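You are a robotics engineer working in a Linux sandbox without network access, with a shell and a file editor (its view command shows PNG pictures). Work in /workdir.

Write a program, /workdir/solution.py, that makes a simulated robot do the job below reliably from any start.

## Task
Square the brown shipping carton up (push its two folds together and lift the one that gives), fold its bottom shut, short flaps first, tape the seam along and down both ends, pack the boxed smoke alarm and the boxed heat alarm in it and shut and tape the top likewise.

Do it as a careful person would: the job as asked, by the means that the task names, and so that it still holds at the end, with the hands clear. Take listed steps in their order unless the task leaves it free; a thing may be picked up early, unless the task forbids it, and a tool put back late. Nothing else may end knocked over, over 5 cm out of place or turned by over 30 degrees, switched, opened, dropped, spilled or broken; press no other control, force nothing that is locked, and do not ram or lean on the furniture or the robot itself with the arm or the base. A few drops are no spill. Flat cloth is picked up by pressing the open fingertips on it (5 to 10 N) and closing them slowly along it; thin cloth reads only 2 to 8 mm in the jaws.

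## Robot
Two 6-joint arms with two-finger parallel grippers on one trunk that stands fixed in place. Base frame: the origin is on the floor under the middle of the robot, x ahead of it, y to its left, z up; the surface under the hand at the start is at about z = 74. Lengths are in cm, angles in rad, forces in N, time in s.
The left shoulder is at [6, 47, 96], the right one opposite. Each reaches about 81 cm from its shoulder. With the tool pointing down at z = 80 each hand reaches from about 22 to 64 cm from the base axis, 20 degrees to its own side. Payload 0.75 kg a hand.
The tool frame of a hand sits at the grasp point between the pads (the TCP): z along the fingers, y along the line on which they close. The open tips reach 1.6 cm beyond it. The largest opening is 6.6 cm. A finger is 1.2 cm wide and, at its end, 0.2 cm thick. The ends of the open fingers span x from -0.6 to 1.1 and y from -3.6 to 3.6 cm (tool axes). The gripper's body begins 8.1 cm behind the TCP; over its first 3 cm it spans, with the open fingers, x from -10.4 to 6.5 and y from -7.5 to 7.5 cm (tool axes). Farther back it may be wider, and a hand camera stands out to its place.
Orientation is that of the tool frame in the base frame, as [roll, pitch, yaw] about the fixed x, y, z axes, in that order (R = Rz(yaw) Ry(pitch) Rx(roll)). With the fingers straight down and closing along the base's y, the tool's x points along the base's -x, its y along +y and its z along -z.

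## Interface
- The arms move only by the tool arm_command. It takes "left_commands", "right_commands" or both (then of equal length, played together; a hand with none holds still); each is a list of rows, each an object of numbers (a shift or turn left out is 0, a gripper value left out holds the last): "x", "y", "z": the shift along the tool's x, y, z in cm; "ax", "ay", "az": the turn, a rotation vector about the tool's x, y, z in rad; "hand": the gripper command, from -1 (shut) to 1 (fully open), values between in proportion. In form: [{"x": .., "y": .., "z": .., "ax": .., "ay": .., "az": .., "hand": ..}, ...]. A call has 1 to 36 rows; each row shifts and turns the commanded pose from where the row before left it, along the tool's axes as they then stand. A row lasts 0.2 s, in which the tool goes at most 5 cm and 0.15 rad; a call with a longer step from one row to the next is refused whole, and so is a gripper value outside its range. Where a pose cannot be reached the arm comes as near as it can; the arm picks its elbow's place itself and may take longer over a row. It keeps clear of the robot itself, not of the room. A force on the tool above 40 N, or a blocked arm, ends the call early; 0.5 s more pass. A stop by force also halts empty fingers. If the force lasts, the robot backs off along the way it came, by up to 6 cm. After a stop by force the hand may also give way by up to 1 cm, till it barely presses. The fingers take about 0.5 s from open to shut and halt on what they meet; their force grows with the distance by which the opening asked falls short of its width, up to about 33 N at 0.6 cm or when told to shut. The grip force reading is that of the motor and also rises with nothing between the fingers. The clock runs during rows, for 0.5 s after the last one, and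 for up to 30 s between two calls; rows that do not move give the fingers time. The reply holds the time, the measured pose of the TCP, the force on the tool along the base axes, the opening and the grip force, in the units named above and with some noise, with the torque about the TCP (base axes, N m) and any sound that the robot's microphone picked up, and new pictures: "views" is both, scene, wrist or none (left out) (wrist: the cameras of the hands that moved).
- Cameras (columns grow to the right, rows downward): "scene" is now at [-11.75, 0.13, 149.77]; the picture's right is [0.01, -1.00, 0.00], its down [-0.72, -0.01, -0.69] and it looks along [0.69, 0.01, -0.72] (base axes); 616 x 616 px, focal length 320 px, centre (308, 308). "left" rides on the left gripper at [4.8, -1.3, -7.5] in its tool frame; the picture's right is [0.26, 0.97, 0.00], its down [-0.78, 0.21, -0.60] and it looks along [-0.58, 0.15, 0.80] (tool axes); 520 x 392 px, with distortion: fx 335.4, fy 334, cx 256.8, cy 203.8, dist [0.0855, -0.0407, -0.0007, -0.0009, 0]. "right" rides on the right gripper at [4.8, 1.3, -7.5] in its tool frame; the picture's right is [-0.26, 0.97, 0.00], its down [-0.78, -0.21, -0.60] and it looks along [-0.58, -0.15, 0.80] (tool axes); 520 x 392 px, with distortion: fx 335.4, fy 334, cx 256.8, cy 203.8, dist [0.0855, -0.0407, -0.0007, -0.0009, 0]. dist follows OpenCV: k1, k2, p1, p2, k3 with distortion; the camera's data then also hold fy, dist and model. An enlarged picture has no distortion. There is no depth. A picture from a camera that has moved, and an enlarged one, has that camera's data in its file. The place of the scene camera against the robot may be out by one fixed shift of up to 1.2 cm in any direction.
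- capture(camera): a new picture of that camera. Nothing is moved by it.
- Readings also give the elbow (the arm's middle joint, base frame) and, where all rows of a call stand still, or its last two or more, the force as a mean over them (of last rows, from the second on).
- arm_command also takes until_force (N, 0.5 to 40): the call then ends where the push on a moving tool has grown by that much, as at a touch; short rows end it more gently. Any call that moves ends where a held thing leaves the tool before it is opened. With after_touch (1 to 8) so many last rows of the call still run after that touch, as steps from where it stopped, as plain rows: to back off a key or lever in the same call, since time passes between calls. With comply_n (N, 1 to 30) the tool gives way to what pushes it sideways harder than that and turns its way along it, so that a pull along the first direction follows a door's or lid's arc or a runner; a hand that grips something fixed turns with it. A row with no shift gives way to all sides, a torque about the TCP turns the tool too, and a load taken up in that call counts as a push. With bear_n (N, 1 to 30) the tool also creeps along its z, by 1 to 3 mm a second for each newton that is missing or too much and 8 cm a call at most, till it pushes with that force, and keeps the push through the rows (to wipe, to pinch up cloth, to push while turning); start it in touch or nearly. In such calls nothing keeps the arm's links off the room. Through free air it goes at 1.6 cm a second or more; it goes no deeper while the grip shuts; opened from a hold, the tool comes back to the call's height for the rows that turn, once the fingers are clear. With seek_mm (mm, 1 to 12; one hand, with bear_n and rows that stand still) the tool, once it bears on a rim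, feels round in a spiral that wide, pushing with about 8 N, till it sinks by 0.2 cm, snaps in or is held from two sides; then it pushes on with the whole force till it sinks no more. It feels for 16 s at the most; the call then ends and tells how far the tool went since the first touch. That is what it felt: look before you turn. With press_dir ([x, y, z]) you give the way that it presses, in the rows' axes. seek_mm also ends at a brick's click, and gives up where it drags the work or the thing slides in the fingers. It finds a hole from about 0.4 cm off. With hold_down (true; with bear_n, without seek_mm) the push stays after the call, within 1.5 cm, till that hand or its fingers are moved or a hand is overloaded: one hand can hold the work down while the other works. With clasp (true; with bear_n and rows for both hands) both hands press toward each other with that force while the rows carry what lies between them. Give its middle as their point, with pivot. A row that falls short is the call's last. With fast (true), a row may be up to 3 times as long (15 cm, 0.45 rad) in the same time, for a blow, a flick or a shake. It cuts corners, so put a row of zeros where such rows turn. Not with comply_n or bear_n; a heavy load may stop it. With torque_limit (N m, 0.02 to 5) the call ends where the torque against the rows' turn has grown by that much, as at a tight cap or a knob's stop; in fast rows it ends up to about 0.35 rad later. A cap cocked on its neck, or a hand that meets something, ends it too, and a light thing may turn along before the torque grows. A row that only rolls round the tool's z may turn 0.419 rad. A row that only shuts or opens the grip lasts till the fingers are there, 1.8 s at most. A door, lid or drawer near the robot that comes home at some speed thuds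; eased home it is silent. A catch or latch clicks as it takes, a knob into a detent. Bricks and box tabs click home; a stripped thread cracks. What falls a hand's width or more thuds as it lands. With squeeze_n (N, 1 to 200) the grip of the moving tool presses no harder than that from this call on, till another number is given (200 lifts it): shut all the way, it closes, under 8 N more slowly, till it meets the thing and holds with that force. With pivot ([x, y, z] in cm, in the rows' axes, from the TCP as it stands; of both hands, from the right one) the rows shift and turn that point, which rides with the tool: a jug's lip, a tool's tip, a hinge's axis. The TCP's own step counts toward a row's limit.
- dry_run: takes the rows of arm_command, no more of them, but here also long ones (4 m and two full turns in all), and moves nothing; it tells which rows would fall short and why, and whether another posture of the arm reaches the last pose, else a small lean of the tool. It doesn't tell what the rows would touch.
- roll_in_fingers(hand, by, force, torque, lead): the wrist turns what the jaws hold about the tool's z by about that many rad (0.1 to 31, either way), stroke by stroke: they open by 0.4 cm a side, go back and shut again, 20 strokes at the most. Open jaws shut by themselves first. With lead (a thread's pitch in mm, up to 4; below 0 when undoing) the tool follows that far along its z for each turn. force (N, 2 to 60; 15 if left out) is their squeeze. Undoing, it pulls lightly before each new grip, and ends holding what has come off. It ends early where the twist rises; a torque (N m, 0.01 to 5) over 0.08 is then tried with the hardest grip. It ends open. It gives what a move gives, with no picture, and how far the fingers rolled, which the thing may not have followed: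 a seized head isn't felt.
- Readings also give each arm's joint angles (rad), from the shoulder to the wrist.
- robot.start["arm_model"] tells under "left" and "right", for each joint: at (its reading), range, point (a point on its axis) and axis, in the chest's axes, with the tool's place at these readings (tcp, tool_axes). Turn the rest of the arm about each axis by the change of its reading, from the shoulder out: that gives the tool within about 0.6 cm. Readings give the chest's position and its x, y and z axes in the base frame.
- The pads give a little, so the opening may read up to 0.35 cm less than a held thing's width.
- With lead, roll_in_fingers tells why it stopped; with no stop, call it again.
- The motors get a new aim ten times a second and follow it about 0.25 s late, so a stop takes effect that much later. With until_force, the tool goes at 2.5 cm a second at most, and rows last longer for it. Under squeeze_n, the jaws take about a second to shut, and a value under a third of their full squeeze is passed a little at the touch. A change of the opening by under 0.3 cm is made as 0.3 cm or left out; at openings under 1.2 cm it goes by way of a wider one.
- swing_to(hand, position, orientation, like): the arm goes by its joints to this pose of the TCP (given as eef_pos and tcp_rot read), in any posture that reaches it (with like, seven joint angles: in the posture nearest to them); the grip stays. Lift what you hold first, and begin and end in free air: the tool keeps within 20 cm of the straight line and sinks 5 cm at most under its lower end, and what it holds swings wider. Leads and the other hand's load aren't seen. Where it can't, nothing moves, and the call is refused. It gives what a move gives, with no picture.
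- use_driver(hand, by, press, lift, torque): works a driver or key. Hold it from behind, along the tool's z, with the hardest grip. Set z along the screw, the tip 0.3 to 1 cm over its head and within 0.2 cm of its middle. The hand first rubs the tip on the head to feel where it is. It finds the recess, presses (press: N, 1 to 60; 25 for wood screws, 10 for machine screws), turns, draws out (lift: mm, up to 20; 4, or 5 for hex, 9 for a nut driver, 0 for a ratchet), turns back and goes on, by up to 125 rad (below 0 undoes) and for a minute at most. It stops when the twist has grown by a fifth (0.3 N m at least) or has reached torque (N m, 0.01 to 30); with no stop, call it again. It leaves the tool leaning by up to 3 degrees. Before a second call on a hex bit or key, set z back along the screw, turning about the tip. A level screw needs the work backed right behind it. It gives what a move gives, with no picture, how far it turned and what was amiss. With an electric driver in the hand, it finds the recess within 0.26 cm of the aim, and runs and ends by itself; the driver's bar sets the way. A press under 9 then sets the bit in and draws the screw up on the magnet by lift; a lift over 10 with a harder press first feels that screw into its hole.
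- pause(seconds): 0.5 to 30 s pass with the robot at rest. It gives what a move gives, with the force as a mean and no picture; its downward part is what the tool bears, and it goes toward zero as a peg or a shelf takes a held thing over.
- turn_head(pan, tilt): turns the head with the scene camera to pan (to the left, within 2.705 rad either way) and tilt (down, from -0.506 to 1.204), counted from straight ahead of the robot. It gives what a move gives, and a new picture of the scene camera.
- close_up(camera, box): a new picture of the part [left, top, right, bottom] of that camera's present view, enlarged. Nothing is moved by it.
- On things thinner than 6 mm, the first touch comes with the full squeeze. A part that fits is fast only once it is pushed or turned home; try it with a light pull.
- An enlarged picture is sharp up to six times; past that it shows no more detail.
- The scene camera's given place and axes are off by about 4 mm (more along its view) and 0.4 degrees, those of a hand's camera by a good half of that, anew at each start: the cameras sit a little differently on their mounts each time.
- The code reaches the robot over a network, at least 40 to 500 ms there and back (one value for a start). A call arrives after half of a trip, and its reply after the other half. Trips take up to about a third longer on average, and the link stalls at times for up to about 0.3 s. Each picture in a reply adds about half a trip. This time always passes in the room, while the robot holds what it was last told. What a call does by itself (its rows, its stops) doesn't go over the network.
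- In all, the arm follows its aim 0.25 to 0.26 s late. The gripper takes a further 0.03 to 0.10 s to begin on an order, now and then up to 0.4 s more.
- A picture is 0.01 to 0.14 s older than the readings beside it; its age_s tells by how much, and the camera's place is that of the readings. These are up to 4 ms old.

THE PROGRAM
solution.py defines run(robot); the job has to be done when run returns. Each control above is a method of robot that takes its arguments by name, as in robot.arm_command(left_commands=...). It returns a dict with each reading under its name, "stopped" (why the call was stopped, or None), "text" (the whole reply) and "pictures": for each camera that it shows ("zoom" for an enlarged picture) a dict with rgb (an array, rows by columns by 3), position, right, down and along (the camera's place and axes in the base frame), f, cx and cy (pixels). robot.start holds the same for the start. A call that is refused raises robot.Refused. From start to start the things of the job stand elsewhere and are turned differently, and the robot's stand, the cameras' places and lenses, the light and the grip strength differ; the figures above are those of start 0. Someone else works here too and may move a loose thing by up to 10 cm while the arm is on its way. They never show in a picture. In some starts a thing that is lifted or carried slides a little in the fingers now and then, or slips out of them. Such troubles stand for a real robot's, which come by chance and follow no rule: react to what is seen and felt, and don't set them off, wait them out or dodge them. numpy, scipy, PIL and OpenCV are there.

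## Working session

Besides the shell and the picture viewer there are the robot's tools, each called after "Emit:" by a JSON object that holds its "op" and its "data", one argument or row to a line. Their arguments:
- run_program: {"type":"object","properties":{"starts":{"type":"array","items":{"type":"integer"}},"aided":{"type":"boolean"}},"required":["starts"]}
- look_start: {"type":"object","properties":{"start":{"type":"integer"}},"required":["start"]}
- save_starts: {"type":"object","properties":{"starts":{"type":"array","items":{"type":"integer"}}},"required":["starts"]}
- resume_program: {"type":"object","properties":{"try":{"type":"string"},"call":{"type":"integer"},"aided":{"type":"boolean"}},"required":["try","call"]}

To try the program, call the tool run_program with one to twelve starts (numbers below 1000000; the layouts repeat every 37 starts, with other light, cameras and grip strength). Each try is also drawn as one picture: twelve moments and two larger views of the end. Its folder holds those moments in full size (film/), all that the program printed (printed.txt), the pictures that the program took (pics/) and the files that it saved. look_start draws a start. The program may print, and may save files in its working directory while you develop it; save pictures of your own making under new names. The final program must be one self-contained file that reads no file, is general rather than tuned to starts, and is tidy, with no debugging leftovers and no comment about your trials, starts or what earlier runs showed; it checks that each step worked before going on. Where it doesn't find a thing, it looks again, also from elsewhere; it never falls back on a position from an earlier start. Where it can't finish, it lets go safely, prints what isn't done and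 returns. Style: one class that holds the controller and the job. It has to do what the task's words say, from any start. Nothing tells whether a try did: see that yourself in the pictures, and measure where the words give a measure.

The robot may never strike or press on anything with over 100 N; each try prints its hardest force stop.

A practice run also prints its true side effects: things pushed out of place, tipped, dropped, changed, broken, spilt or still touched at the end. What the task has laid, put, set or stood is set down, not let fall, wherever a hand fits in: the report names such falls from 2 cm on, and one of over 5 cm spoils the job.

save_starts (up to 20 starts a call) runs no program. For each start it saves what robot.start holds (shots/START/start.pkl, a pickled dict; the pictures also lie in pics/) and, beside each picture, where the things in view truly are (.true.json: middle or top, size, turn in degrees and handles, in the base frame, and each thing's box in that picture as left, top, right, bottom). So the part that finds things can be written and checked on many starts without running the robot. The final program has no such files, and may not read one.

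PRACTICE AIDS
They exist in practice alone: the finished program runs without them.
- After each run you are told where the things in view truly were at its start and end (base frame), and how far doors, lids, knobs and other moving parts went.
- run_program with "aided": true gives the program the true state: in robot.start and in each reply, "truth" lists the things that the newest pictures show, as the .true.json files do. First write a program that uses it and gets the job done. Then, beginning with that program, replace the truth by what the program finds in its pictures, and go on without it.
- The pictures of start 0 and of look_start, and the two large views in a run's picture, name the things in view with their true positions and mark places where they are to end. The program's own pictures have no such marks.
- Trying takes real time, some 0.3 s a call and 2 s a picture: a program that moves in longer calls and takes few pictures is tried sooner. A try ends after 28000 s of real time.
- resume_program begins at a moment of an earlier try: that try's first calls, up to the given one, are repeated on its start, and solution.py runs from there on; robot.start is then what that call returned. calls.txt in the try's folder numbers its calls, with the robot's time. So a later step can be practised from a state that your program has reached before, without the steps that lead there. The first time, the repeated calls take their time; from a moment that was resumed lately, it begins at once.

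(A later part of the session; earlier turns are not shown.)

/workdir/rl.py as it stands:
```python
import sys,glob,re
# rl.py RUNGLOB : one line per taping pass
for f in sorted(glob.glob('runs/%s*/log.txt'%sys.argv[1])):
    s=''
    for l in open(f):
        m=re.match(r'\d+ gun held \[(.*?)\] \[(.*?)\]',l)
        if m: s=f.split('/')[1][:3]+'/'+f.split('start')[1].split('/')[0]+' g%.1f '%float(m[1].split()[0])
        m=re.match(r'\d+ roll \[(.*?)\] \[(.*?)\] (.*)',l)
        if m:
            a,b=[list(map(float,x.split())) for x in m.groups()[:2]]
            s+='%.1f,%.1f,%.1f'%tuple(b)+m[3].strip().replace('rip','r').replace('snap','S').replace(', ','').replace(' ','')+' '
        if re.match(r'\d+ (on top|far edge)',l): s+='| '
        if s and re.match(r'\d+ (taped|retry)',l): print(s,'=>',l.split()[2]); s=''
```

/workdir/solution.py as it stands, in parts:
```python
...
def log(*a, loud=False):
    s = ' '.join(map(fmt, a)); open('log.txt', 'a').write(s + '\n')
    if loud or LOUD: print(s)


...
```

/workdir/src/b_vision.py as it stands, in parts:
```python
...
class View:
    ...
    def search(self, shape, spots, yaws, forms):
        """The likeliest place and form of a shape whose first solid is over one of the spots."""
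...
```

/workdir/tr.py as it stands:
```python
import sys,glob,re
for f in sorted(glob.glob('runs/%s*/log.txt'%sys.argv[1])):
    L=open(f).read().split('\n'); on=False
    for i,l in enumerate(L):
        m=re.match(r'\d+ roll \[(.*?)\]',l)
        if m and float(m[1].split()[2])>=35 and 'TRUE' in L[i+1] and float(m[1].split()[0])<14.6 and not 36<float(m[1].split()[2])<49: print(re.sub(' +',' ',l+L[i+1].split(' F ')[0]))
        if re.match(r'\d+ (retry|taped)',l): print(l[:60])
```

```bash
cd /workdir && sed -n 560,735p src/e_job.py; cat src/b_things.py; python3 tr.py 145; python3 tr.py 144
```

```text
            self.release("right", 5.5)
            self.move(2.0, right=laying(yaw, home_twist, 0, 20, 5.5))
            self.go_home("right")

        def ease(option):
            yaw, pitch, twist, home_twist = option
            up = [taking(yaw, pitch, twist)(0, height=height) for height in (0, 18, 36)]
            down = [laying(yaw, home_twist, angle) for angle in (90, 60, 30, 0)]
            room = min(clearance(outline_at(up[0]), *block) for block in (DECK_BLOCK, ARM_BLOCK))
            margin = min(joint_margin("right", up), joint_margin("right", down), room / 10, 0.3)
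            return margin - (abs(pitch) / 3 + abs(twist) + abs(home_twist)) / 200

        yaw, pitch, twist, home_twist = max(product((0, 180), (0, -20, 12, 20), (0, -12, 12), (0, -15, 15)), key=ease)
        self.note("relay", yaw, pitch, twist, home_twist, ease((yaw, pitch, twist, home_twist)), loud=True)
        at = taking(yaw, pitch, twist)
        self.astray.add("tape gun")
        self.travel(right=at(0, height=20, jaw=5.5))
        self.move(right=at(0, height=7, jaw=5.5))
        self.settle("right")
        self.confirm("tape gun")
        self.move(1.0, right=at(0, jaw=5.5))
        self.settle("right")
        self.grip("right", HANDLE, lay_down)
        self.move(1.5, right=at(0, height=34))
        self.note("hanging")
        lay_down()

    def ready_gun(self):
        """Sees to it that the gun lies the right way up and can be taken; gives its place."""
        for _ in range(3):
            flipped = self.find_fallen("tape gun")
            gun = flipped or self.find_gun()
            if not flipped and self.within_reach(gun):
                return gun
            self.relay_gun(gun, -1 if flipped else 1)
        raise Trouble("the tape gun lies so that it cannot be taken")

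    def take_gun(self, gun):
        place = self.within_reach(gun)
        self.astray.add("tape gun")
        hover, grasp = (self.gun_aim(place, height, 5.5, 0) for height in (7, 0))
        self.travel(right=hover.shifted(14 * UP))
        self.move(right=hover)
        self.settle("right")
        self.confirm("tape gun")
        self.move(1.0, right=grasp)
        self.settle("right")
        self.grip("right", HANDLE, self.return_gun)
        self.gun_grasp = GUN_GRASP
        self.move(1.0, right=self.gun_aim(place, 6))
        self.move(right=self.gun_aim(place, 30))

    def return_gun(self):
        """Lowers the gun well away from the other things, if the wrist allows, and carries it low to its place."""
        place = self.within_reach(self.gun_home) or self.gun_home
        lane = GUN_LANE if joint_margin("right", [self.gun_aim(low, 9) for low in (GUN_LANE, place)]) > 0 else place
        self.travel(right=self.gun_aim(lane, 30))
        self.move(2.5, right=[self.gun_aim(lane, 9), self.gun_aim(place, 9), self.gun_aim(place, 3)])
        self.settle("right")
        self.move(0.5, right=self.gun_aim(place, 0.6 + self.gun_grasp.pos[2] - GUN_GRASP.pos[2]))
        self.touch_down("right")
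        self.release("right", 5.5)
        self.move(2.0, right=self.aim["right"].shifted(20 * UP))
        self.go_home("right")
        self.astray.remove("tape gun")

    @property
    def roller(self):
        return (GUN_ROLLER - self.gun_grasp.pos) @ self.gun_grasp.rot

    def rolling(self, along, height, tilt, force=(0, 0), frame=None):
        """The gun upright, tilted forward by `tilt`, its roller at that point of the seam's plane."""
        frame = frame or self.carton
        gun = frame.rot @ rx(-tilt) @ -np.eye(3)[::-1]
        push = frame.rot @ vec(0, *force)
        give = GUN_GIVE * (push @ gun[:, 1]) * gun[:, 1]
        aim = Aim.touching(frame.at(0, along, height) + give, gun @ self.gun_grasp.rot, self.roller, 0, push)
        weight = np.r_[GUN_WEIGHT * UP, np.cross(gun @ (GUN_MIDDLE - self.gun_grasp.pos), GUN_WEIGHT * UP) / 100]
        return aim._replace(wrench=aim.wrench + weight)

    def measure_gun(self):
        """Holds the gun upright and edge on to the camera, and sees how it sits in the fingers."""
        self.gun_grasp = GUN_GRASP._replace(rot=ry(-GUN_SAG) @ GUN_GRASP.rot)
        self.travel(right=self.rolling(0, 0, 0, frame=Place(vec(38, -40, TABLE + 14), 51)))
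        view = self.look(self.aim["right"].pos - 4 * UP, 21)
        self.gun_grasp, share = view.fit_grasp(gun_shape, self.measured("right"), self.gun_grasp)
        self.note("gun held", self.gun_grasp.pos, np.degrees(rotvec(self.gun_grasp.rot @ GUN_GRASP.rot.T)), share)
        sag = np.degrees(np.linalg.norm(rotvec(self.gun_grasp.rot @ GUN_GRASP.rot.T)))
        if share < 0.25 or sag > 13 or np.linalg.norm(self.gun_grasp.pos - GUN_GRASP.pos) > 1.6:
            raise Trouble("the tape gun has slid in the fingers")

    def roll(self, *legs, speed=0.8, limit=2.8):
        """Rolls through the legs; gives how far the roller ends from the last one (along, height)."""
        self.move(speed, right=[self.rolling(*leg) for leg in legs])
        aim = self.aim["right"]
        miss = (self.tool_point("right", self.roller) - aim.pos - aim.rot @ self.roller) @ self.carton.rot
        self.note("roll", np.round(legs[-1][:3], 1), miss)
        if np.linalg.norm(miss) > limit:
            raise Trouble("the roller left its track")
        return miss[1:]

    def hold_from_side(self):
        def aim(x, y, z, push=0):
            return Aim.touching(self.carton.at(x, y, z), self.carton.rot @ rz(120) @ leaning("right", 40),
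                                LOWER_CORNER, 0, -push * UP)

        self.lift(3, "left")
        self.move(left=self.aim["left"].shifted(self.carton.rot @ vec(0, 8, 6)))
        self.travel(left=aim(7, 9, 9))
        self.move(1.5, left=[aim(6, 4, 3), aim(6, 4, 0.6), aim(6, 4, 0.6, 12)])

    def roll_up(self):
        """Sticks the tape low on the first end wall and rolls up over its edge; gives the roller's place there."""
        wall, press = -END - ROLLER, (8, 0)
        start = self.rolling(wall - 3, 3, 0)
        self.travel(right=start.shifted(vec(-3, -10, 0)))
        self.move(2.0, right=[start, self.rolling(wall - 2, TAIL, -5)])
        self.settle("right", limit=4)
        self.heard.clear()
        wall += self.roll((wall, TAIL, -5), (wall, TAIL, -5, press))[0]
        wall += self.roll((wall, TAIL, -5, press), (wall, -1.5, -5, press))[0]
        for height in np.arange(0, 3.7, 0.4):
            if self.roll((wall, height, -5, press), limit=7)[0] > 2:
                break
        if self.heard[-2:] != ["rip", "rip"]:
            raise Trouble("the tape did not stick to the first end wall")
        self.heard.clear()
        top = ROLLER + 1.5 * BOARD
        top += self.roll((wall + 3.2, height, -5), (wall + 3.2, top, -5, (0, -8)))[1]
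        return wall + END + ROLLER, top

    def roll_over(self, edge, top):
        """Rolls on until the roller has dropped over the far edge; gives the wall's place and the roller's lag.

        The tape's pull and the friction of the joints hold it up by that much more than usual.
        """
        levels = [0.0]
        for beyond in (-1.5, *np.arange(-0.7, 3, 0.5)):
            tilt = np.interp(beyond, [-1.5, -0.7], [50, 56])
            ahead, above = self.roll((edge + beyond, top, tilt, (0, -8)), limit=4.5)
            if above < -1.1 or levels[-1] - 0.2 < above < max(levels) - 0.7:
                self.note("far edge")
                return edge + beyond + ahead - 0.75, above + 1.5
            levels.append(above)
        raise Trouble("the roller did not get to the end of the seam")

    def roll_down(self, top, wall, lag):
        """Rolls down the far wall, and tilts the gun back until its blade cuts.

        The roller is drawn clear of the edge before it presses, or it would climb back over it.
        """
        press, first = (-8, 0), top - 3.25 - 1.7 * lag
        wall += self.roll((wall + 0.5, first + 2.2, 58, (0, -8)), (wall, first + 0.9, 62, (-4, -3)),
                          (wall, first, 65, press))[0]
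        if "snap" in self.heard:
            raise Trouble("the tape broke")
        self.heard.clear()
        for low in top - ROLLER - 1.5 * BOARD + TAIL - 0.8 * lag - vec(0, 0.8, 1.6):
            miss = self.roll((wall, low, 65, press))
            if "rip" in self.heard:
                break
        else:
            raise Trouble("the tape did not stick to the far end wall")
        wall, low = vec(wall, low) + miss * vec(1, -1)
        self.heard.clear()
        for tilt in (56, *range(48, 20, -4)):
            self.roll((wall, low, tilt, (-5, 0)), limit=4)
            if "snap" in self.heard:
                break
        self.roll((wall + 1, low, tilt), (wall + 3, low, tilt), (wall + 3, 6, 30), speed=1.5)

    def lay_tape(self):
        self.measure_gun()
        middle, top = self.roll_up()
        top += self.roll((middle - 3, top, -5, (1, -8)))[1]
        self.note("on top")

# ---------------------------------------------------------------------------- the things

TABLE, DECK, DECK_EDGE = 74.0, 83.3, 18.3  # the deck is the plate that carries the arms
DECK_BLOCK = Place(vec(DECK_EDGE - 25, 0, TABLE), 0), vec(50, 140, DECK - TABLE)
ARM_BLOCK = Place(SHOULDER["right"], 0).level(DECK), vec(15, 15, 20)  # the foot of the right arm
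WRIST_ROOM = 21.2, -64.5  # a low right wrist is clear of the robot's body beyond this x, or beyond this y
BOARD = 0.35
LENGTH, WIDTH, HEIGHT, FLAP = 24.0, 17.0, 12.6, 8.6  # of the carton, inside
END, FLANK = LENGTH / 2 + BOARD, WIDTH / 2 + BOARD  # outer faces, from its middle
FLAT = LENGTH + WIDTH
TUBE = HEIGHT + 2 * FLAP - 0.2
AJAR = 11  # the angle to which the short walls spring back once the flat carton has been broken open
HINGES = {"bottom": TABLE + 20.85, "top": TABLE + 12.43}  # of the short flaps, with that end up
CLASPS = {"bottom": (TABLE + TUBE / 2, 0, OPEN), "top": (TABLE + 9.3, -90, 4.4)}  # z, pitch and opening of the hands
WORK, TAPING = Place(vec(37.5, -5, TABLE), 0), Place(vec(37.5, -14.5, TABLE), 49)  # where both arms get at it
BOX, BAND = vec(10.4, 5.2, 10.4), 2.2  # the narrow faces are coloured, and a band at the top of the broad ones
SLOTS = vec(-6, -3, DECK), vec(7, -3, DECK)  # where the boxes wait
TIPPING = (3.4, 2.6), (2.5, 6.5), (1.5, 9.7), (1.5, 8.5), (-1, 8.3)  # the way of the fingers that stand a fallen box up
BOX_WEIGHT, GUN_WEIGHT = 1.7, 4.0
BOXES = {"smoke alarm": "red", "heat alarm": "blue"}

# The gun's frame: x from the handle to the roller, z along the roller; it travels toward -y.
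GUN_MIDDLE, GUN_ROLLER = vec(0, 0, 2.9), vec(14.3, -5.15, 2.95)
ROLLER, TAIL = 1.05, -4.7  # its radius, and its height at the ends of a strip
HANDLE = 2.2  # as the jaws read it
GUN_TIP, GUN_SPAN = 15.3, 28.3  # its x, and its distance from where the end of the handle is gripped
GUN_GIVE = 0.2  # cm by which the roller yields to each newton, unseen by the joints
GUN_GRASP = Aim(vec(-4.2, -1.69, 2.7), ry(-45) @ DOWN @ rz(180))
GUN_LANE = Place(vec(42, -43, TABLE), 22)  # free table beside the carton, where the gun can do no harm if it falls
GUN_SAG = 8  # by which it turns in the pads, until its handle lies against the palm

TIP = vec(0, 0, 1.6)
UPPER_CORNER, LOWER_CORNER = vec(-0.6, 0, 1.6), vec(0.6, 0, 1.6)  # of a leaning hand's tips


def clearance(points, place, size):
    """Distance of points from a cuboid that stands on `place`."""
    outside = np.abs(place.local(points) - size[2] / 2 * UP) - size / 2
    return (np.linalg.norm(np.maximum(outside, 0), axis=1) + np.minimum(outside.max(axis=1), 0)).min()
227 roll [13.1 -2.2 65. ] [ 0.39 -0.12 0.59] rip ((-8, 0),) TRUE 13.39 -1.07 tilt 64 x 0.5 | read [-0.47 13.43 -1.01]
229 roll [13. -5.1 65. ] [ 0.57 -0.18 1.04] rip ((-8, 0),) TRUE 13.45 -3.66 tilt 64 x 0.9 | read [-0.2 13.37 -3.47]
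256 taped 0.65  
438 roll [13. -1.9 65. ] [0.32 0.25 0.35] rip ((-8, 0),) TRUE 13.48 -0.95 tilt 63 x 0.6 | read [-0.2 13.62 -0.96]
440 roll [13.3 -5. 65. ] [ 0.5 -0.05 0.56] rip ((-8, 0),) TRUE 13.44 -3.73 tilt 65 x 0.8 | read [-0.02 13.56 -3.78]
466 taped 0.53  
242 roll [13.3 -1.2 65. ] [ 0.12 -0.49 0.07] rip ((-8, 0),) TRUE 13.32 -2.36 tilt 58 x -0.3 | read [-0.21 12.45 -0.5 ]
244 roll [12.8 -4.3 65. ] [0.25 0.01 0.14] rip ((-8, 0),) TRUE 13.37 -5.45 tilt 58 x -0.4 | read [-0.08 12.46 -3.52]
268 taped 0.51  
455 roll [12.5 -1.2 65. ] [-0.01 -0.15 -0.26] rip ((-8, 0),) TRUE 13.46 -2.65 tilt 57 x -0.5 | read [-0.27 12.42 -0.86]
457 roll [12.4 -4.4 65. ] [ 0.05 -0.02 0.1 ] rip ((-8, 0),) TRUE 13.37 -5.54 tilt 58 x -0.2 | read [-0.11 12.4 -3.64]
481 taped 0.50  
240 roll [13. -2.1 65. ] [ 0.45 -0.44 0.43] rip ((-8, 0),) TRUE 13.62 -2.95 tilt 59 x -0.0 | read [ 0.49 12.5 -1.01]
242 roll [12.6 -4.7 65. ] [ 0.54 -0.21 0.82] rip ((-8, 0),) TRUE 13.57 -5.27 tilt 59 x 0.3 | read [ 0.7 12.48 -3.32]
267 taped 0.59  
457 roll [12.7 -1.8 65. ] [ 0.72 -0.03 0.59] rip ((-8, 0),) TRUE 13.38 -2.32 tilt 59 x -0.2 | read [ 1.06 12.65 -0.61]
459 roll [12.7 -4.4 65. ] [ 0.77 -0.01 0.84] rip ((-8, 0),) TRUE 13.43 -4.65 tilt 59 x -0.0 | read [ 1.21 12.63 -2.93]
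485 taped 0.50  
229 roll [13.4 -1.3 65. ] [ 0.25 -0.33 -0.3 ] rip ((-8, 0),) TRUE 13.42 -2.03 tilt 61 x 0.2 | read [ 0.42 12.41 -0.98]
231 roll [13.1 -4.5 65. ] [ 0.28 -0.08 -0.1 ] rip ((-8, 0),) TRUE 13.40 -5.03 tilt 61 x -0.1 | read [ 0.41 12.37 -4. ]
256 taped 0.52  
437 roll [12.5 -0.9 65. ] [ 0.66 -0.06 -0.26] rip ((-8, 0),) TRUE 13.40 -1.31 tilt 61 x 0.6 | read [ 1.04 12.56 -0.55]
439 roll [12.5 -4.3 65. ] [ 0.68 -0.07 -0.17] rip ((-8, 0),) TRUE 13.37 -4.79 tilt 61 x 0.7 | read [ 1.1 12.52 -3.88]
465 taped 0.55  
243 roll [13. -1.2 65. ] [ 0.44 -0.45 -0.01] rip ((-8, 0),) TRUE 13.64 -3.10 tilt 55 x -0.3 | read [ 1. 11.58 -0.58]
245 roll [12.6 -4.3 65. ] [ 0.57 -0.19 0.17] rip ((-8, 0),) TRUE 13.65 -6.17 tilt 56 x -0.0 | read [ 1.23 11.56 -3.46]
271 taped 0.59  
454 roll [12.1 -1.3 65. ] [ 0.75 -0.2 0.12] rip ((-8, 0),) TRUE 13.56 -3.17 tilt 54 x -0.1 | read [ 1.44 11.45 -0.59]
456 roll [11.9 -4.2 65. ] [ 0.72 -0.18 0.61] rip ((-8, 0),) TRUE 13.56 -5.73 tilt 55 x -0.1 | read [ 1.35 11.52 -3.02]
480 taped 0.59  
227 roll [11.9 -1.9 65. ] [0.4 0.5 0.18] rip ((-8, 0),) TRUE 13.42 -2.76 tilt 58 x -0.1 | read [ 0.72 12.33 -1.08]
229 roll [12.4 -4.5 65. ] [0.57 0.01 0.74] rip ((-8, 0),) TRUE 13.57 -5.05 tilt 59 x 0.2 | read [ 0.89 12.34 -3.19]
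255 taped 0.50  
441 roll [12.5 -2. 65. ] [ 1.03 -0.25 0.92] rip ((-8, 0),) TRUE 13.49 -2.13 tilt 59 x 0.2 | read [ 1.3 12.34 -0.47]
443 roll [12.2 -4.5 65. ] [1.33 0.01 1.02] rip ((-8, 0),) TRUE 13.49 -4.63 tilt 59 x 0.4 | read [ 1.59 12.35 -2.87]
469 taped 0.42  
```

```bash
cd /workdir && ls runs/145_start113 runs/145_start113/film; ls runs/145_start113/pics | tail -30; python3 rl.py 145 | head -60
```

```text
runs/145_start113:
calls.txt
cp_000_0_getting_ready.b64
cp_027_1_setting_the_boxes_aside.b64
cp_073_2_squaring_the_carton_up.b64
cp_140_3_standing_the_carton_bottom_up.b64
cp_154_4_folding_the_bottom_shut.b64
cp_190_5_taping_the_bottom.b64
cp_273_6_turning_the_carton_over.b64
cp_296_7_packing_the_alarms.b64
cp_366_8_folding_the_top_shut.b64
cp_399_9_taping_the_top.b64
cp_482_100_end.b64
film
film.png
g006_tip.json
g006_tip.png
g008_tip.json
g008_tip.png
g010_tip.json
g010_tip.png
g012_tip.json
g012_tip.png
g014_tip.json
g014_tip.png
g016_tip.json
g016_tip.png
g018_tip.json
g018_tip.png
g020_tip.json
g020_tip.png
g022_tip.json
g022_tip.png
g024_tip.json
g024_tip.png
g027_tape_gun.json
g027_tape_gun.png
g029_smoke_alarm.json
g029_smoke_alarm.png
g031_heat_alarm.json
g031_heat_alarm.png
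g049_smoke_alarm.json
g049_smoke_alarm.png
g051_heat_alarm.json
g051_heat_alarm.png
g071_smoke_alarm.json
g071_smoke_alarm.png
g073_heat_alarm.json
g073_heat_alarm.png
g075_carton.json
g075_carton.png
g078_still.json
g078_still.png
g086_carton.json
g086_carton.png
g092_still.json
g092_still.png
g103_carton.json
g103_carton.png
g109_still.json
g109_still.png
g121_carton.json
g121_carton.png
g124_carton.json
g124_carton.png
g140_carton.json
g140_carton.png
g142_carton.json
g142_carton.png
g145_still.json
g145_still.png
g149_still.json
g149_still.png
g155_carton.json
g155_carton.png
g160_still.json
g160_still.png
g190_carton.json
g190_carton.png
g191_carton.json
g191_carton.png
g194_still.json
g194_still.png
g200_carton.json
g200_carton.png
g203_still.json
g203_still.png
g206_tape_gun.json
g206_tape_gun.png
g207_carton.json
g207_carton.png
g214_still.json
g214_still.png
g221_gun_held.json
g221_gun_held.png
g270_carton.json
g270_carton.png
g273_tape_gun.json
g273_tape_gun.png
g274_carton.json
g274_carton.png
g277_still.json
g277_still.png
g283_carton.json
g283_carton.png
g287_still.json
g287_still.png
g290_still.json
g290_still.png
g297_carton.json
g297_carton.png
g303_still.json
g303_still.png
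g311_smoke_alarm.json
g311_smoke_alarm.png
g313_heat_alarm.json
g313_heat_alarm.png
g314_carton.json
g314_carton.png
g317_smoke_alarm.json
g317_smoke_alarm.png
g319_heat_alarm.json
g319_heat_alarm.png
g329_box_held.json
g329_box_held.png
g330_still.json
g330_still.png
g340_carton.json
g340_carton.png
g342_carton.json
g342_carton.png
g345_smoke_alarm.json
g345_smoke_alarm.png
g355_box_held.json
g355_box_held.png
g356_still.json
g356_still.png
g365_carton.json
g365_carton.png
g367_carton.json
g367_carton.png
g373_still.json
g373_still.png
g399_carton.json
g399_carton.png
g400_carton.json
g400_carton.png
g403_still.json
g403_still.png
g409_carton.json
g409_carton.png
g412_still.json
g412_still.png
g415_tape_gun.json
g415_tape_gun.png
g416_carton.json
g416_carton.png
g422_still.json
g422_still.png
g431_gun_held.json
g431_gun_held.png
g479_carton.json
g479_carton.png
g482_tape_gun.json
g482_tape_gun.png
g483_end.json
g483_end.png
log.txt
pics
printed.txt
solution.py

runs/145_start113/film:
00_0s.png
01_46s.png
02_84s.png
03_138s.png
04_197s.png
05_312s.png
06_416s.png
07_516s.png
08_626s.png
09_670s.png
10_821s.png
11_962s.png
450_zoom.json
450_zoom.png
456_zoom.json
456_zoom.png
459_zoom.json
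459_zoom.png
461_scene.json
461_scene.png
462_zoom.json
462_zoom.png
463_zoom.json
463_zoom.png
469_zoom.json
469_zoom.png
478_zoom.json
478_zoom.png
503_zoom.json
503_zoom.png
505_zoom.json
505_zoom.png
528_zoom.json
528_zoom.png
529_zoom.json
529_zoom.png
530_scene.json
530_scene.png
531_zoom.json
531_zoom.png
532_zoom.json
532_zoom.png
145/105 g-5.0 0.3,0.6,-0.1r -0.1,0.7,-0.3r -0.1,0.1,-0.4r 0.4,0.8,0.4r 0.7,3.5,0.9 -0.2,0.0,-0.3r -0.2,-0.4,-0.0rr | 0.3,0.1,-0.0rrrr 0.3,-0.0,0.0r -0.0,0.9,-1.4 | 0.4,-0.1,0.6r 0.6,-0.2,1.0r 0.7,0.0,0.8 0.6,0.1,0.6 0.5,0.1,0.6S 0.2,-0.5,0.5  => 0.65
145/105 g-5.0 0.7,0.7,0.2r 0.3,0.3,0.0r 0.7,0.7,0.9r 0.7,0.7,0.6 1.1,2.8,1.0 0.1,0.1,-0.1r 0.2,-0.1,0.0rr | 0.2,0.9,-0.1rrrrr 0.2,0.7,-0.2 -0.1,1.2,-1.5 | 0.3,0.2,0.3r 0.5,-0.1,0.6r 0.4,0.0,0.5 0.4,0.2,0.3 0.5,0.2,0.4 0.5,0.5,0.4S 0.4,0.3,0.2  => 0.53
145/106 g-4.9 0.0,0.2,0.1r -0.2,0.0,-0.1r -0.2,0.0,-0.2r -0.0,0.1,-0.1 0.3,0.8,0.3r 0.1,0.9,0.3 0.9,4.9,0.5 -0.0,0.4,-0.1r -0.2,0.1,-0.1rr | 0.0,-0.8,0.6rrrrr -0.0,-0.5,0.1r -0.0,-0.6,0.2 0.0,-0.7,0.2 -0.2,0.8,-1.0 -0.1,0.7,-1.6 | 0.1,-0.5,0.1r 0.2,0.0,0.1r 0.1,-0.2,0.2 0.1,-0.2,0.1S 0.0,-0.3,-0.0  => 0.51
145/106 g-5.1 0.1,-0.1,0.1r -0.2,-0.0,-0.2r -0.2,-0.0,-0.3r 0.2,0.6,0.6r 0.2,0.8,0.5 0.7,2.9,0.9 -0.1,0.4,-0.2r -0.2,0.1,-0.0rr | -0.1,-0.9,0.4rrrrr -0.2,-0.9,0.0 -0.2,-0.8,0.1r -0.2,-0.8,0.1 -0.2,-0.6,-0.0 -0.5,0.3,-1.6 | -0.0,-0.1,-0.3r 0.1,-0.0,0.1r -0.1,-0.1,0.1 -0.1,-0.1,0.0S -0.1,-0.6,0.1  => 0.50
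145/107 g-5.0 0.4,-0.1,0.2r 0.2,0.1,0.0r 0.3,0.3,0.3r 0.6,0.9,0.4 1.2,4.2,0.5 -0.0,-0.1,-0.5 -0.1,-0.1,-0.1rr | 0.6,-0.7,0.8rrrrr 0.2,-0.1,0.2r 0.4,-0.2,0.4 0.4,-0.2,0.4 0.2,1.1,-1.0 0.2,0.7,-1.1 | 0.5,-0.4,0.4r 0.5,-0.2,0.8r 0.7,-0.2,0.6 0.7,-0.2,0.3S 0.4,-0.1,0.1  => 0.59
145/107 g-4.9 0.3,-0.5,0.1r -0.0,0.1,-0.1r 0.2,0.7,0.6r 0.3,0.9,0.7 0.8,4.1,1.0 -0.2,-0.0,-0.3r 0.1,-0.3,-0.0rr | 0.8,-0.3,1.0rrrrrr 0.5,0.0,0.3r 0.6,-0.2,0.4 0.6,0.1,0.3 0.3,0.7,-1.0 0.3,0.8,-1.0 | 0.7,-0.0,0.6r 0.8,-0.0,0.8r 0.9,-0.2,0.9 1.0,-0.2,0.7S 0.4,-0.1,0.5  => 0.50
145/112 g-4.6 0.4,0.8,-0.2r 0.0,0.2,-0.5r -0.1,0.0,-0.3r -0.0,0.0,-0.5 0.4,0.6,0.3r 0.5,0.9,0.1 0.9,4.8,0.3 0.2,0.1,0.0 0.2,-0.2,-0.0rr | 0.1,-0.5,-0.0rrrrr 0.1,-0.5,-0.2r 0.0,-0.5,-0.3 -0.2,1.1,-1.7 | 0.2,-0.3,-0.3r 0.3,-0.1,-0.1r 0.1,-0.1,-0.4 0.1,-0.1,-0.4 0.2,0.0,-0.4S 0.2,-0.2,-0.3  => 0.52
145/112 g-4.7 0.6,0.4,0.1r 0.3,0.1,-0.1r 0.2,0.0,0.1r 0.7,0.9,0.8r 0.9,1.9,1.0 1.0,4.2,1.0 0.5,-0.0,-0.0r 0.5,-0.5,-0.0rr | 0.5,-0.1,0.1rrrr 0.7,-0.2,-0.1r 0.2,1.2,-1.9 | 0.7,-0.1,-0.3r 0.7,-0.1,-0.2r 0.8,-0.1,-0.4 0.7,-0.1,-0.2 0.8,0.0,-0.1S 0.7,0.0,-0.1  => 0.55
145/113 g-4.6 0.3,-0.3,0.1r 0.1,0.3,-0.1r -0.0,0.0,-0.3r 0.1,0.0,-0.2 0.8,1.5,0.7r 1.1,4.6,0.5 -0.0,-0.2,-0.4r -0.0,-0.1,-0.0rr | 0.4,-1.0,0.8rrrr 0.2,-0.5,0.3rr 0.3,-0.7,0.4 0.4,-0.7,0.4 0.4,-0.2,0.2 0.2,0.6,-1.6 | 0.4,-0.5,-0.0r 0.6,-0.2,0.2r 0.5,-0.3,0.3 0.6,-0.2,0.1S 0.4,-0.3,0.0  => 0.59
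145/113 g-4.6 0.2,-0.7,0.0r 0.1,0.1,-0.2r 0.1,0.0,-0.2r 0.5,0.8,0.7r 1.1,4.0,1.0 -0.2,-0.0,-0.4r -0.1,-0.2,-0.0rr | 0.6,-1.2,1.0rrrr 0.4,-0.8,0.3rr 0.3,-0.8,0.4 0.4,-0.8,0.4 0.5,-0.8,0.4 0.1,0.3,-1.4 | 0.8,-0.2,0.1r 0.7,-0.2,0.6r 0.6,-0.3,0.6SrSrSr 0.4,-0.5,0.3S  => 0.59
145/114 g-5.0 0.2,-0.0,0.1r 0.0,0.0,-0.3r 0.0,0.0,-0.2r -0.1,-0.0,-0.2 0.1,0.3,0.0r 0.4,1.2,0.5 0.8,4.5,0.4 0.0,-0.1,-0.1r 0.0,-0.2,-0.0rr | 0.3,-0.3,0.6rrrrr 0.2,-0.0,0.2r 0.1,1.0,-1.1 | 0.4,0.5,0.2r 0.6,0.0,0.7r 0.6,-0.2,0.8 0.7,-0.2,0.6 0.7,-0.1,0.5S 0.3,-0.2,-0.0  => 0.50
145/114 g-5.0 0.1,-0.2,-0.0r -0.2,0.0,-0.4r -0.2,-0.0,-0.3r -0.2,-0.0,-0.4 0.3,0.6,0.4r 0.7,2.8,0.8 0.0,-0.1,-0.1r -0.1,-0.3,-0.0rr | 0.9,0.2,0.7rrrrr 0.6,1.3,-0.5 0.4,1.2,-1.0 0.5,1.2,-0.9 | 1.0,-0.2,0.9r 1.3,0.0,1.0r 1.4,-0.2,1.1 1.3,-0.2,0.9 1.4,-0.1,0.8S 0.7,0.0,0.8  => 0.42
```

```bash
cd /workdir && python3 vs.py 3 520 145_start113/g479 145_start113/g483 145_start113/g270 145_start106/g48 145_start107/g48 145_start105/g46 2>&1 | tail -3; cat runs/145_start113/printed.txt | tail -20; cat vs.py
```

```text
483 end  | (37.8 -14.5 80.5|50) wall - B - - - 90 T 90 90 90 90
import sys,glob,cv2,numpy as np
# vs.py cols size pattern... -> m.png
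cols,size=int(sys.argv[1]),int(sys.argv[2]); ims=[]
for p in sys.argv[3:]:
    for f in sorted(glob.glob('runs/'+p+'*.png')):
        im=cv2.resize(cv2.imread(f),(size,size),interpolation=cv2.INTER_AREA); im=(255*(im/255.)**0.7).astype(np.uint8)
        cv2.putText(im,f.split('/')[-1][:-4],(3,14),0,0.45,(0,255,255),1); ims.append(im)
while len(ims)%cols: ims.append(ims[0]*0)
cv2.imwrite('m.png',np.vstack([np.hstack(ims[i:i+cols]) for i in range(0,len(ims),cols)]))
```

View /workdir/m.png

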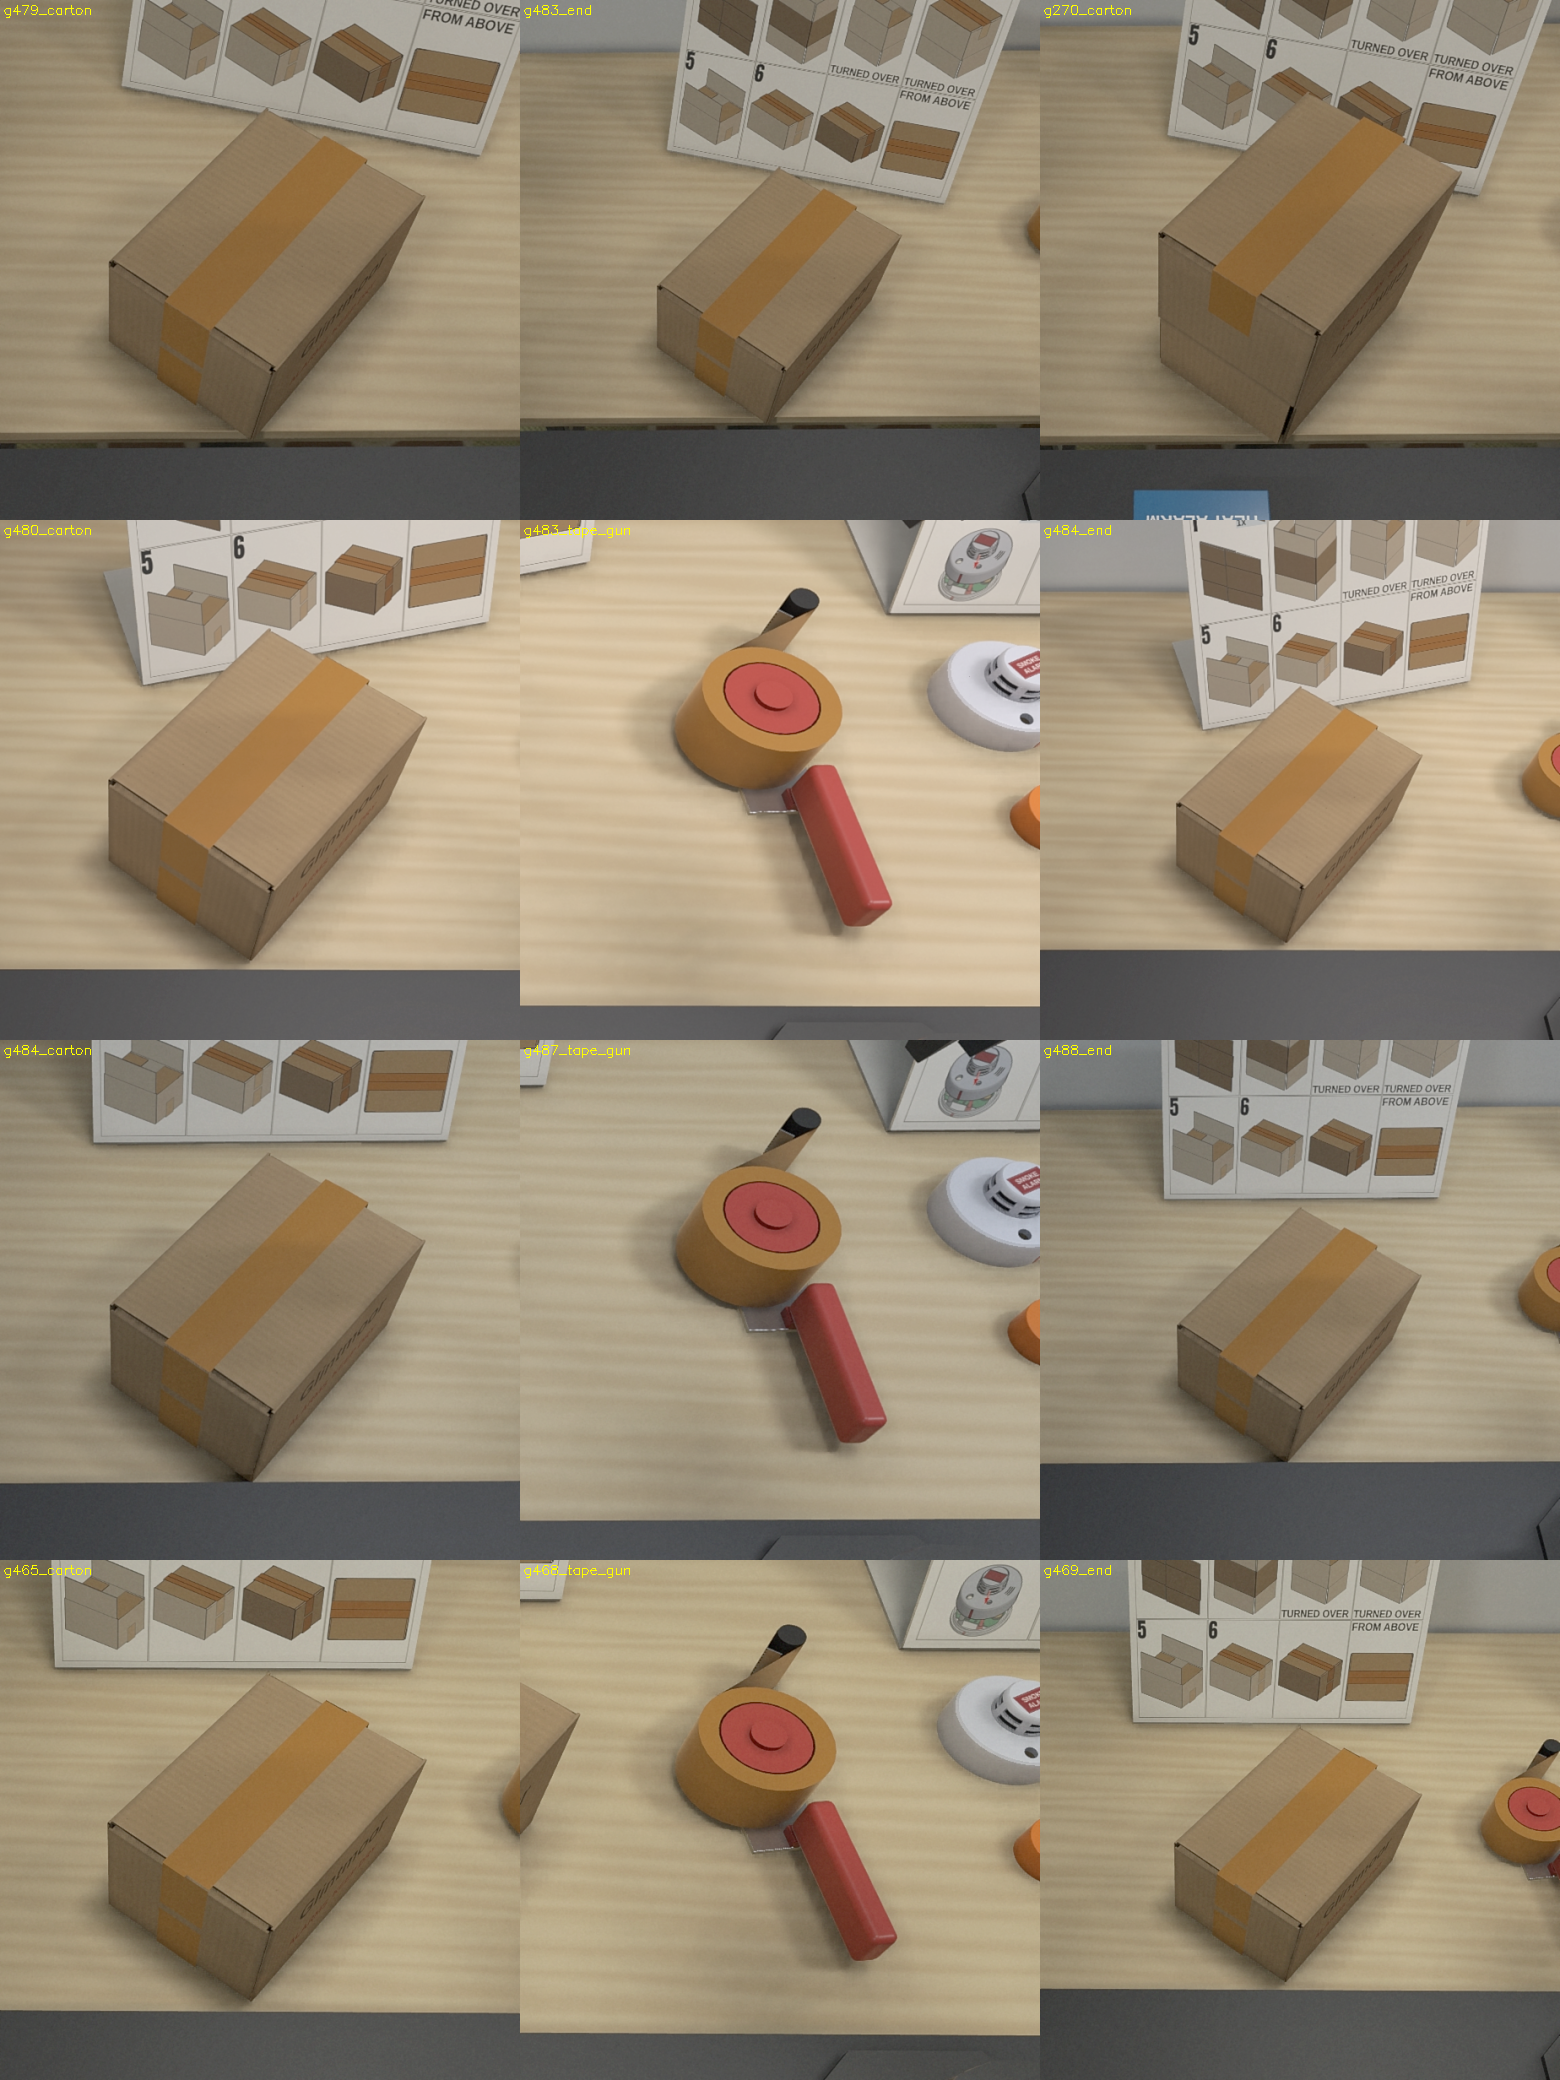

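```bash
cd /workdir && cat x10.py tr.py; grep -n "roll \|far edge\|on top" runs/145_start113/log.txt | sed -n 1,26p | cut -c1-170
```

```text
def true_roller(job):
    job.look(job.carton.origin, 32)
    t = job.robot.T.get('red tape gun')
    if not t or 'handles' not in t: return 'no gun'
    K = true_carton(job.robot.T, job.carton); K = Place(vec(*K.origin[:2], job.carton.origin[2]), K.yaw)
    c, h = K.local(np.array(t['centre'])), K.local(np.array(t['handles'][0]))
    d = (h - c)[1:]; tilt = np.degrees(np.arctan2(d[0], d[1])) - np.degrees(np.arctan2(1.69, 9.38))
    r = c + rx(-tilt) @ vec(0, 5.15, -14.3)
    seen = K.local(job.tool_point('right', job.roller))
    return 'TRUE %.2f %.2f tilt %.0f x %.1f | read %s F %s' % (r[1], r[2], tilt, c[0], seen, (np.array(job.reply['right_force']) @ K.rot))


def logged_roll(job, *legs, **kw):
    try: return CartonPacker.roll(job, *legs, **kw)
    finally:
        if legs[-1][2] == 65: log('   ', legs[-1][3:], true_roller(job))
Dev.roll = logged_roll
import sys,glob,re
for f in sorted(glob.glob('runs/%s*/log.txt'%sys.argv[1])):
    L=open(f).read().split('\n'); on=False
    for i,l in enumerate(L):
        m=re.match(r'\d+ roll \[(.*?)\]',l)
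        if m and float(m[1].split()[2])>=35 and 'TRUE' in L[i+1] and float(m[1].split()[0])<14.6 and not 36<float(m[1].split()[2])<49: print(re.sub(' +',' ',l+L[i+1].split(' F ')[0]))
        if re.match(r'\d+ (retry|taped)',l): print(l[:60])
121:225 roll [-13.4  -4.7  -5. ] [ 0.3  -0.33  0.07] rip 
122:226 roll [-13.7  -1.5  -5. ] [ 0.09  0.3  -0.14] rip 
123:227 roll [-13.4   0.   -5. ] [-0.02  0.02 -0.26] rip 
124:228 roll [-13.4   0.4  -5. ] [ 0.06  0.02 -0.22]  
125:229 roll [-13.4   0.8  -5. ] [0.81 1.54 0.74] rip 
126:230 roll [-13.4   1.2  -5. ] [1.06 4.57 0.51]  
127:231 roll [-10.2   1.6  -5. ] [-0.04 -0.19 -0.37] rip 
128:232 roll [-3.   1.2 -5. ] [-0.   -0.13 -0.03] rip, rip 
129:232 on top  
130:237 roll [ 9.   1.2 35. ] [ 0.44 -1.    0.81] rip, rip, rip, rip 
131:238 roll [10.8  2.  50. ] [ 0.22 -0.54  0.26] rip, rip 
132:239 roll [11.6  2.  56. ] [ 0.33 -0.74  0.37]  
133:240 roll [12.1  2.  56. ] [ 0.38 -0.65  0.39]  
134:241 roll [12.6  2.  56. ] [ 0.37 -0.17  0.23]  
135:242 roll [13.1  2.  56. ] [ 0.16  0.64 -1.55]  
136:242 far edge  
137:243 roll [13.  -1.2 65. ] [ 0.44 -0.45 -0.01] rip 
139:245 roll [12.6 -4.3 65. ] [ 0.57 -0.19  0.17] rip 
141:247 roll [12.4 -4.4 56. ] [ 0.52 -0.29  0.27]  
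142:248 roll [12.4 -4.4 48. ] [ 0.55 -0.23  0.07] snap 
143:249 roll [15.4  6.  30. ] [ 0.38 -0.31  0.01]  
239:437 roll [-13.4  -4.7  -5. ] [ 0.19 -0.71  0.03] rip 
240:438 roll [-14.1  -1.5  -5. ] [ 0.11  0.13 -0.17] rip 
241:439 roll [-14.   0.  -5.] [ 0.15  0.   -0.23] rip 
242:440 roll [-14.    0.4  -5. ] [0.54 0.85 0.73] rip 
243:441 roll [-14.    0.8  -5. ] [1.1  4.05 0.97]  
```

```bash
cd /workdir && cat > fw.py <<'E'
import sys,glob,re,numpy as np
rows=[]
for run in sys.argv[1:]:
  for f in sorted(glob.glob('runs/%s*/log.txt'%run)):
    L=open(f).read().split('\n'); last=None; hist=[]
    for i,l in enumerate(L):
        m=re.match(r'\d+ roll \[(.*?)\] \[(.*?)\]',l)
        if m: hist.append((np.array(m[1].split(),float),np.array(m[2].split(),float)))
        if m and hist[-1][0][2]==35: h35=hist[-1]
        if 'far edge' in l:
            top=hist[-1][0][1]; lag=hist[-1][1][2]+1.5
            T=[(re.match(r'\d+ roll \[(.*?)\] \[(.*?)\]',L[j]),re.search(r'TRUE (\S+) (\S+) tilt (\S+)',L[j+1])) for j in (i+1,i+3)]
            if all(a and b for a,b in T):
                c=[float(a[1].split()[1]) for a,b in T]; z=[float(b[2]) for a,b in T]
                rows.append((int(re.search(r'start(\d+)',f)[1]),top,lag,h35[1][1],h35[1][2],c[0],z[0],c[1],z[1],float(T[0][1][3])))
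R=np.array(rows); np.set_printoptions(precision=2,suppress=True,linewidth=150); print('start top lag a35 h35 first z1 low z2 tilt'); print(R)
for name,ci,zi in (('first',5,6),('low',7,8)):
  for cols in ([1],[1,2],[1,2,3],[3],[2,3],[2,4],[2,3,4]):
    A=np.c_[np.ones(len(R)),R[:,cols]]; y=R[:,zi]-R[:,ci]; k=np.linalg.lstsq(A,y,rcond=None)[0]; print(name,cols,k,'sd %.2f'%np.std(y-A@k),'max %.2f'%np.abs(y-A@k).max())
E
python3 fw.py 145
```

```text
start top lag a35 h35 first z1 low z2 tilt
[[105.     1.3    0.13   0.05  -0.01  -2.2   -1.07  -5.1   -3.66  64.  ]
 [105.     1.3   -0.01   0.86  -0.13  -1.9   -0.95  -5.    -3.73  63.  ]
 [106.     1.9   -0.07  -0.82   0.59  -1.2   -2.36  -4.3   -5.45  58.  ]
 [106.     1.8   -0.13  -0.86   0.42  -1.2   -2.65  -4.4   -5.54  57.  ]
 [107.     1.8    0.36  -0.68   0.8   -2.1   -2.95  -4.7   -5.27  59.  ]
 [107.     2.3    0.5   -0.32   1.02  -1.8   -2.32  -4.4   -4.65  59.  ]
 [112.     1.6   -0.22  -0.45  -0.02  -1.3   -2.03  -4.5   -5.03  61.  ]
 [112.     1.6   -0.44  -0.1    0.05  -0.9   -1.31  -4.3   -4.79  61.  ]
 [113.     2.    -0.05  -1.     0.81  -1.2   -3.1   -4.3   -6.17  55.  ]
 [113.     2.1    0.13  -1.17   0.98  -1.3   -3.17  -4.2   -5.73  54.  ]
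 [114.     2.     0.39  -0.35   0.58  -1.9   -2.76  -4.5   -5.05  58.  ]
 [114.     2.2    0.57   0.22   0.72  -2.    -2.13  -4.5   -4.63  59.  ]]
first [1] [ 2.74 -1.86] sd 0.71 max 1.22
first [1, 2] [ 4.62 -3.    2.15] sd 0.48 max 0.84
first [1, 2, 3] [ 2.44 -1.54  1.04  1.02] sd 0.25 max 0.50
first [3] [-0.07  1.5 ] sd 0.39 max 1.13
first [2, 3] [-0.07  0.02  1.5 ] sd 0.39 max 1.13
first [2, 4] [ 0.38  2.49 -2.62] sd 0.38 max 0.69
first [2, 3, 4] [ 0.22  1.34  0.8  -1.44] sd 0.31 max 0.68
low [1] [ 3.07 -1.93] sd 0.74 max 1.13
low [1, 2] [ 5.22 -3.24  2.45] sd 0.43 max 0.84
low [1, 2, 3] [ 3.37 -1.99  1.51  0.86] sd 0.25 max 0.49
low [3] [0.12 1.5 ] sd 0.46 max 1.24
low [2, 3] [0.1  0.18 1.49] sd 0.45 max 1.24
low [2, 4] [ 0.6   2.73 -2.73] sd 0.37 max 0.63
low [2, 3, 4] [ 0.49  1.91  0.57 -1.87] sd 0.33 max 0.66
```

```bash
cd /workdir && cat > fw2.py <<'E'
import sys,glob,re,numpy as np
rows=[]
for run in sys.argv[1:]:
  for f in sorted(glob.glob('runs/%s*/log.txt'%run)):
    L=open(f).read().split('\n'); hist=[]
    for i,l in enumerate(L):
        m=re.match(r'\d+ roll \[(.*?)\] \[(.*?)\]',l)
        if m: hist.append((np.array(m[1].split(),float),np.array(m[2].split(),float)))
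        if m and hist[-1][0][2]==35: h35=hist[-1]
        if 'far edge' in l:
            top=hist[-1][0][1]; lag=hist[-1][1][2]+1.5
            n=0
            for j in range(i+1,i+8):
                m=re.match(r'\d+ roll \[(.*?)\] \[(.*?)\](.*)',L[j]) if j<len(L) else None
                if m and float(m[1].split()[2])==65: n+=1
            d=h35[1][2]
            rows.append((int(re.search(r'start(\d+)',f)[1]),top-d,d,lag,top-2.5-.8*lag,top-3.3+1.3*d-2*lag,n))
R=np.array(rows); np.set_printoptions(precision=2,suppress=True,linewidth=150)
print(len(R)); print('start top0 droop lag old new n')
for q in (0,2,10,50,90,98,100): print(q,np.percentile(R,q,axis=0), '%.2f'%np.percentile(R[:,5]-R[:,4],q))
o=np.argsort(R[:,5]-R[:,4]); print(R[o[:10]]); print(R[o[-8:]]); print(R[R[:,6]!=2])
E
python3 fw2.py 123 128 133 134 139
```

```text
127
start top0 droop lag old new n
0 [25.    0.67 -0.45 -1.2  -1.71 -3.18  1.  ] -1.48
2 [37.    0.87 -0.26 -0.76 -1.55 -2.73  1.  ] -1.18
10 [47.4   1.09 -0.04 -0.36 -1.29 -2.23  2.  ] -0.93
50 [84.    1.32  0.28  0.07 -0.86 -1.33  2.  ] -0.47
90 [105.     1.64   0.67   0.37  -0.47  -0.36   2.  ] 0.14
98 [110.     1.96   0.85   0.51  -0.28   0.1    2.  ] 0.50
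100 [111.     2.17   1.26   0.59  -0.18   0.28   2.  ] 0.73
[[105.     1.25  -0.05   0.51  -1.71  -3.18   1.  ]
 [105.     1.24  -0.04   0.41  -1.63  -2.97   1.  ]
 [105.     1.21  -0.01   0.32  -1.56  -2.75   1.  ]
 [ 68.     1.61  -0.11   0.18  -1.14  -2.3    2.  ]
 [110.     1.2   -0.1    0.19  -1.55  -2.71   2.  ]
 [105.     1.23  -0.03   0.2   -1.46  -2.54   1.  ]
 [ 58.     2.17   0.13   0.37  -0.5   -1.57   2.  ]
 [ 50.     1.28   0.12   0.34  -1.37  -2.42   2.  ]
 [110.     1.55  -0.45  -0.28  -1.18  -2.22   2.  ]
 [ 51.     1.32   0.18   0.39  -1.31  -2.35   2.  ]]
[[ 37.     0.88   1.02   0.12  -0.7   -0.31   2.  ]
 [111.     0.67   0.83  -0.15  -0.88  -0.42   2.  ]
 [ 39.     1.26   0.84  -0.14  -0.29   0.17   2.  ]
 [ 90.     1.18   0.12  -0.93  -0.46   0.02   2.  ]
 [ 62.     0.97   0.63  -0.4   -0.58  -0.08   2.  ]
 [ 37.     0.84   1.26   0.28  -0.62  -0.12   2.  ]
 [ 39.     1.12   0.78  -0.3   -0.36   0.21   2.  ]
 [111.     0.93   0.77  -0.44  -0.45   0.28   2.  ]]
[[105.     1.21  -0.01   0.32  -1.56  -2.75   1.  ]
 [105.     1.23  -0.03   0.2   -1.46  -2.54   1.  ]
 [105.     1.24  -0.04   0.41  -1.63  -2.97   1.  ]
 [105.     1.25  -0.05   0.51  -1.71  -3.18   1.  ]]
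```

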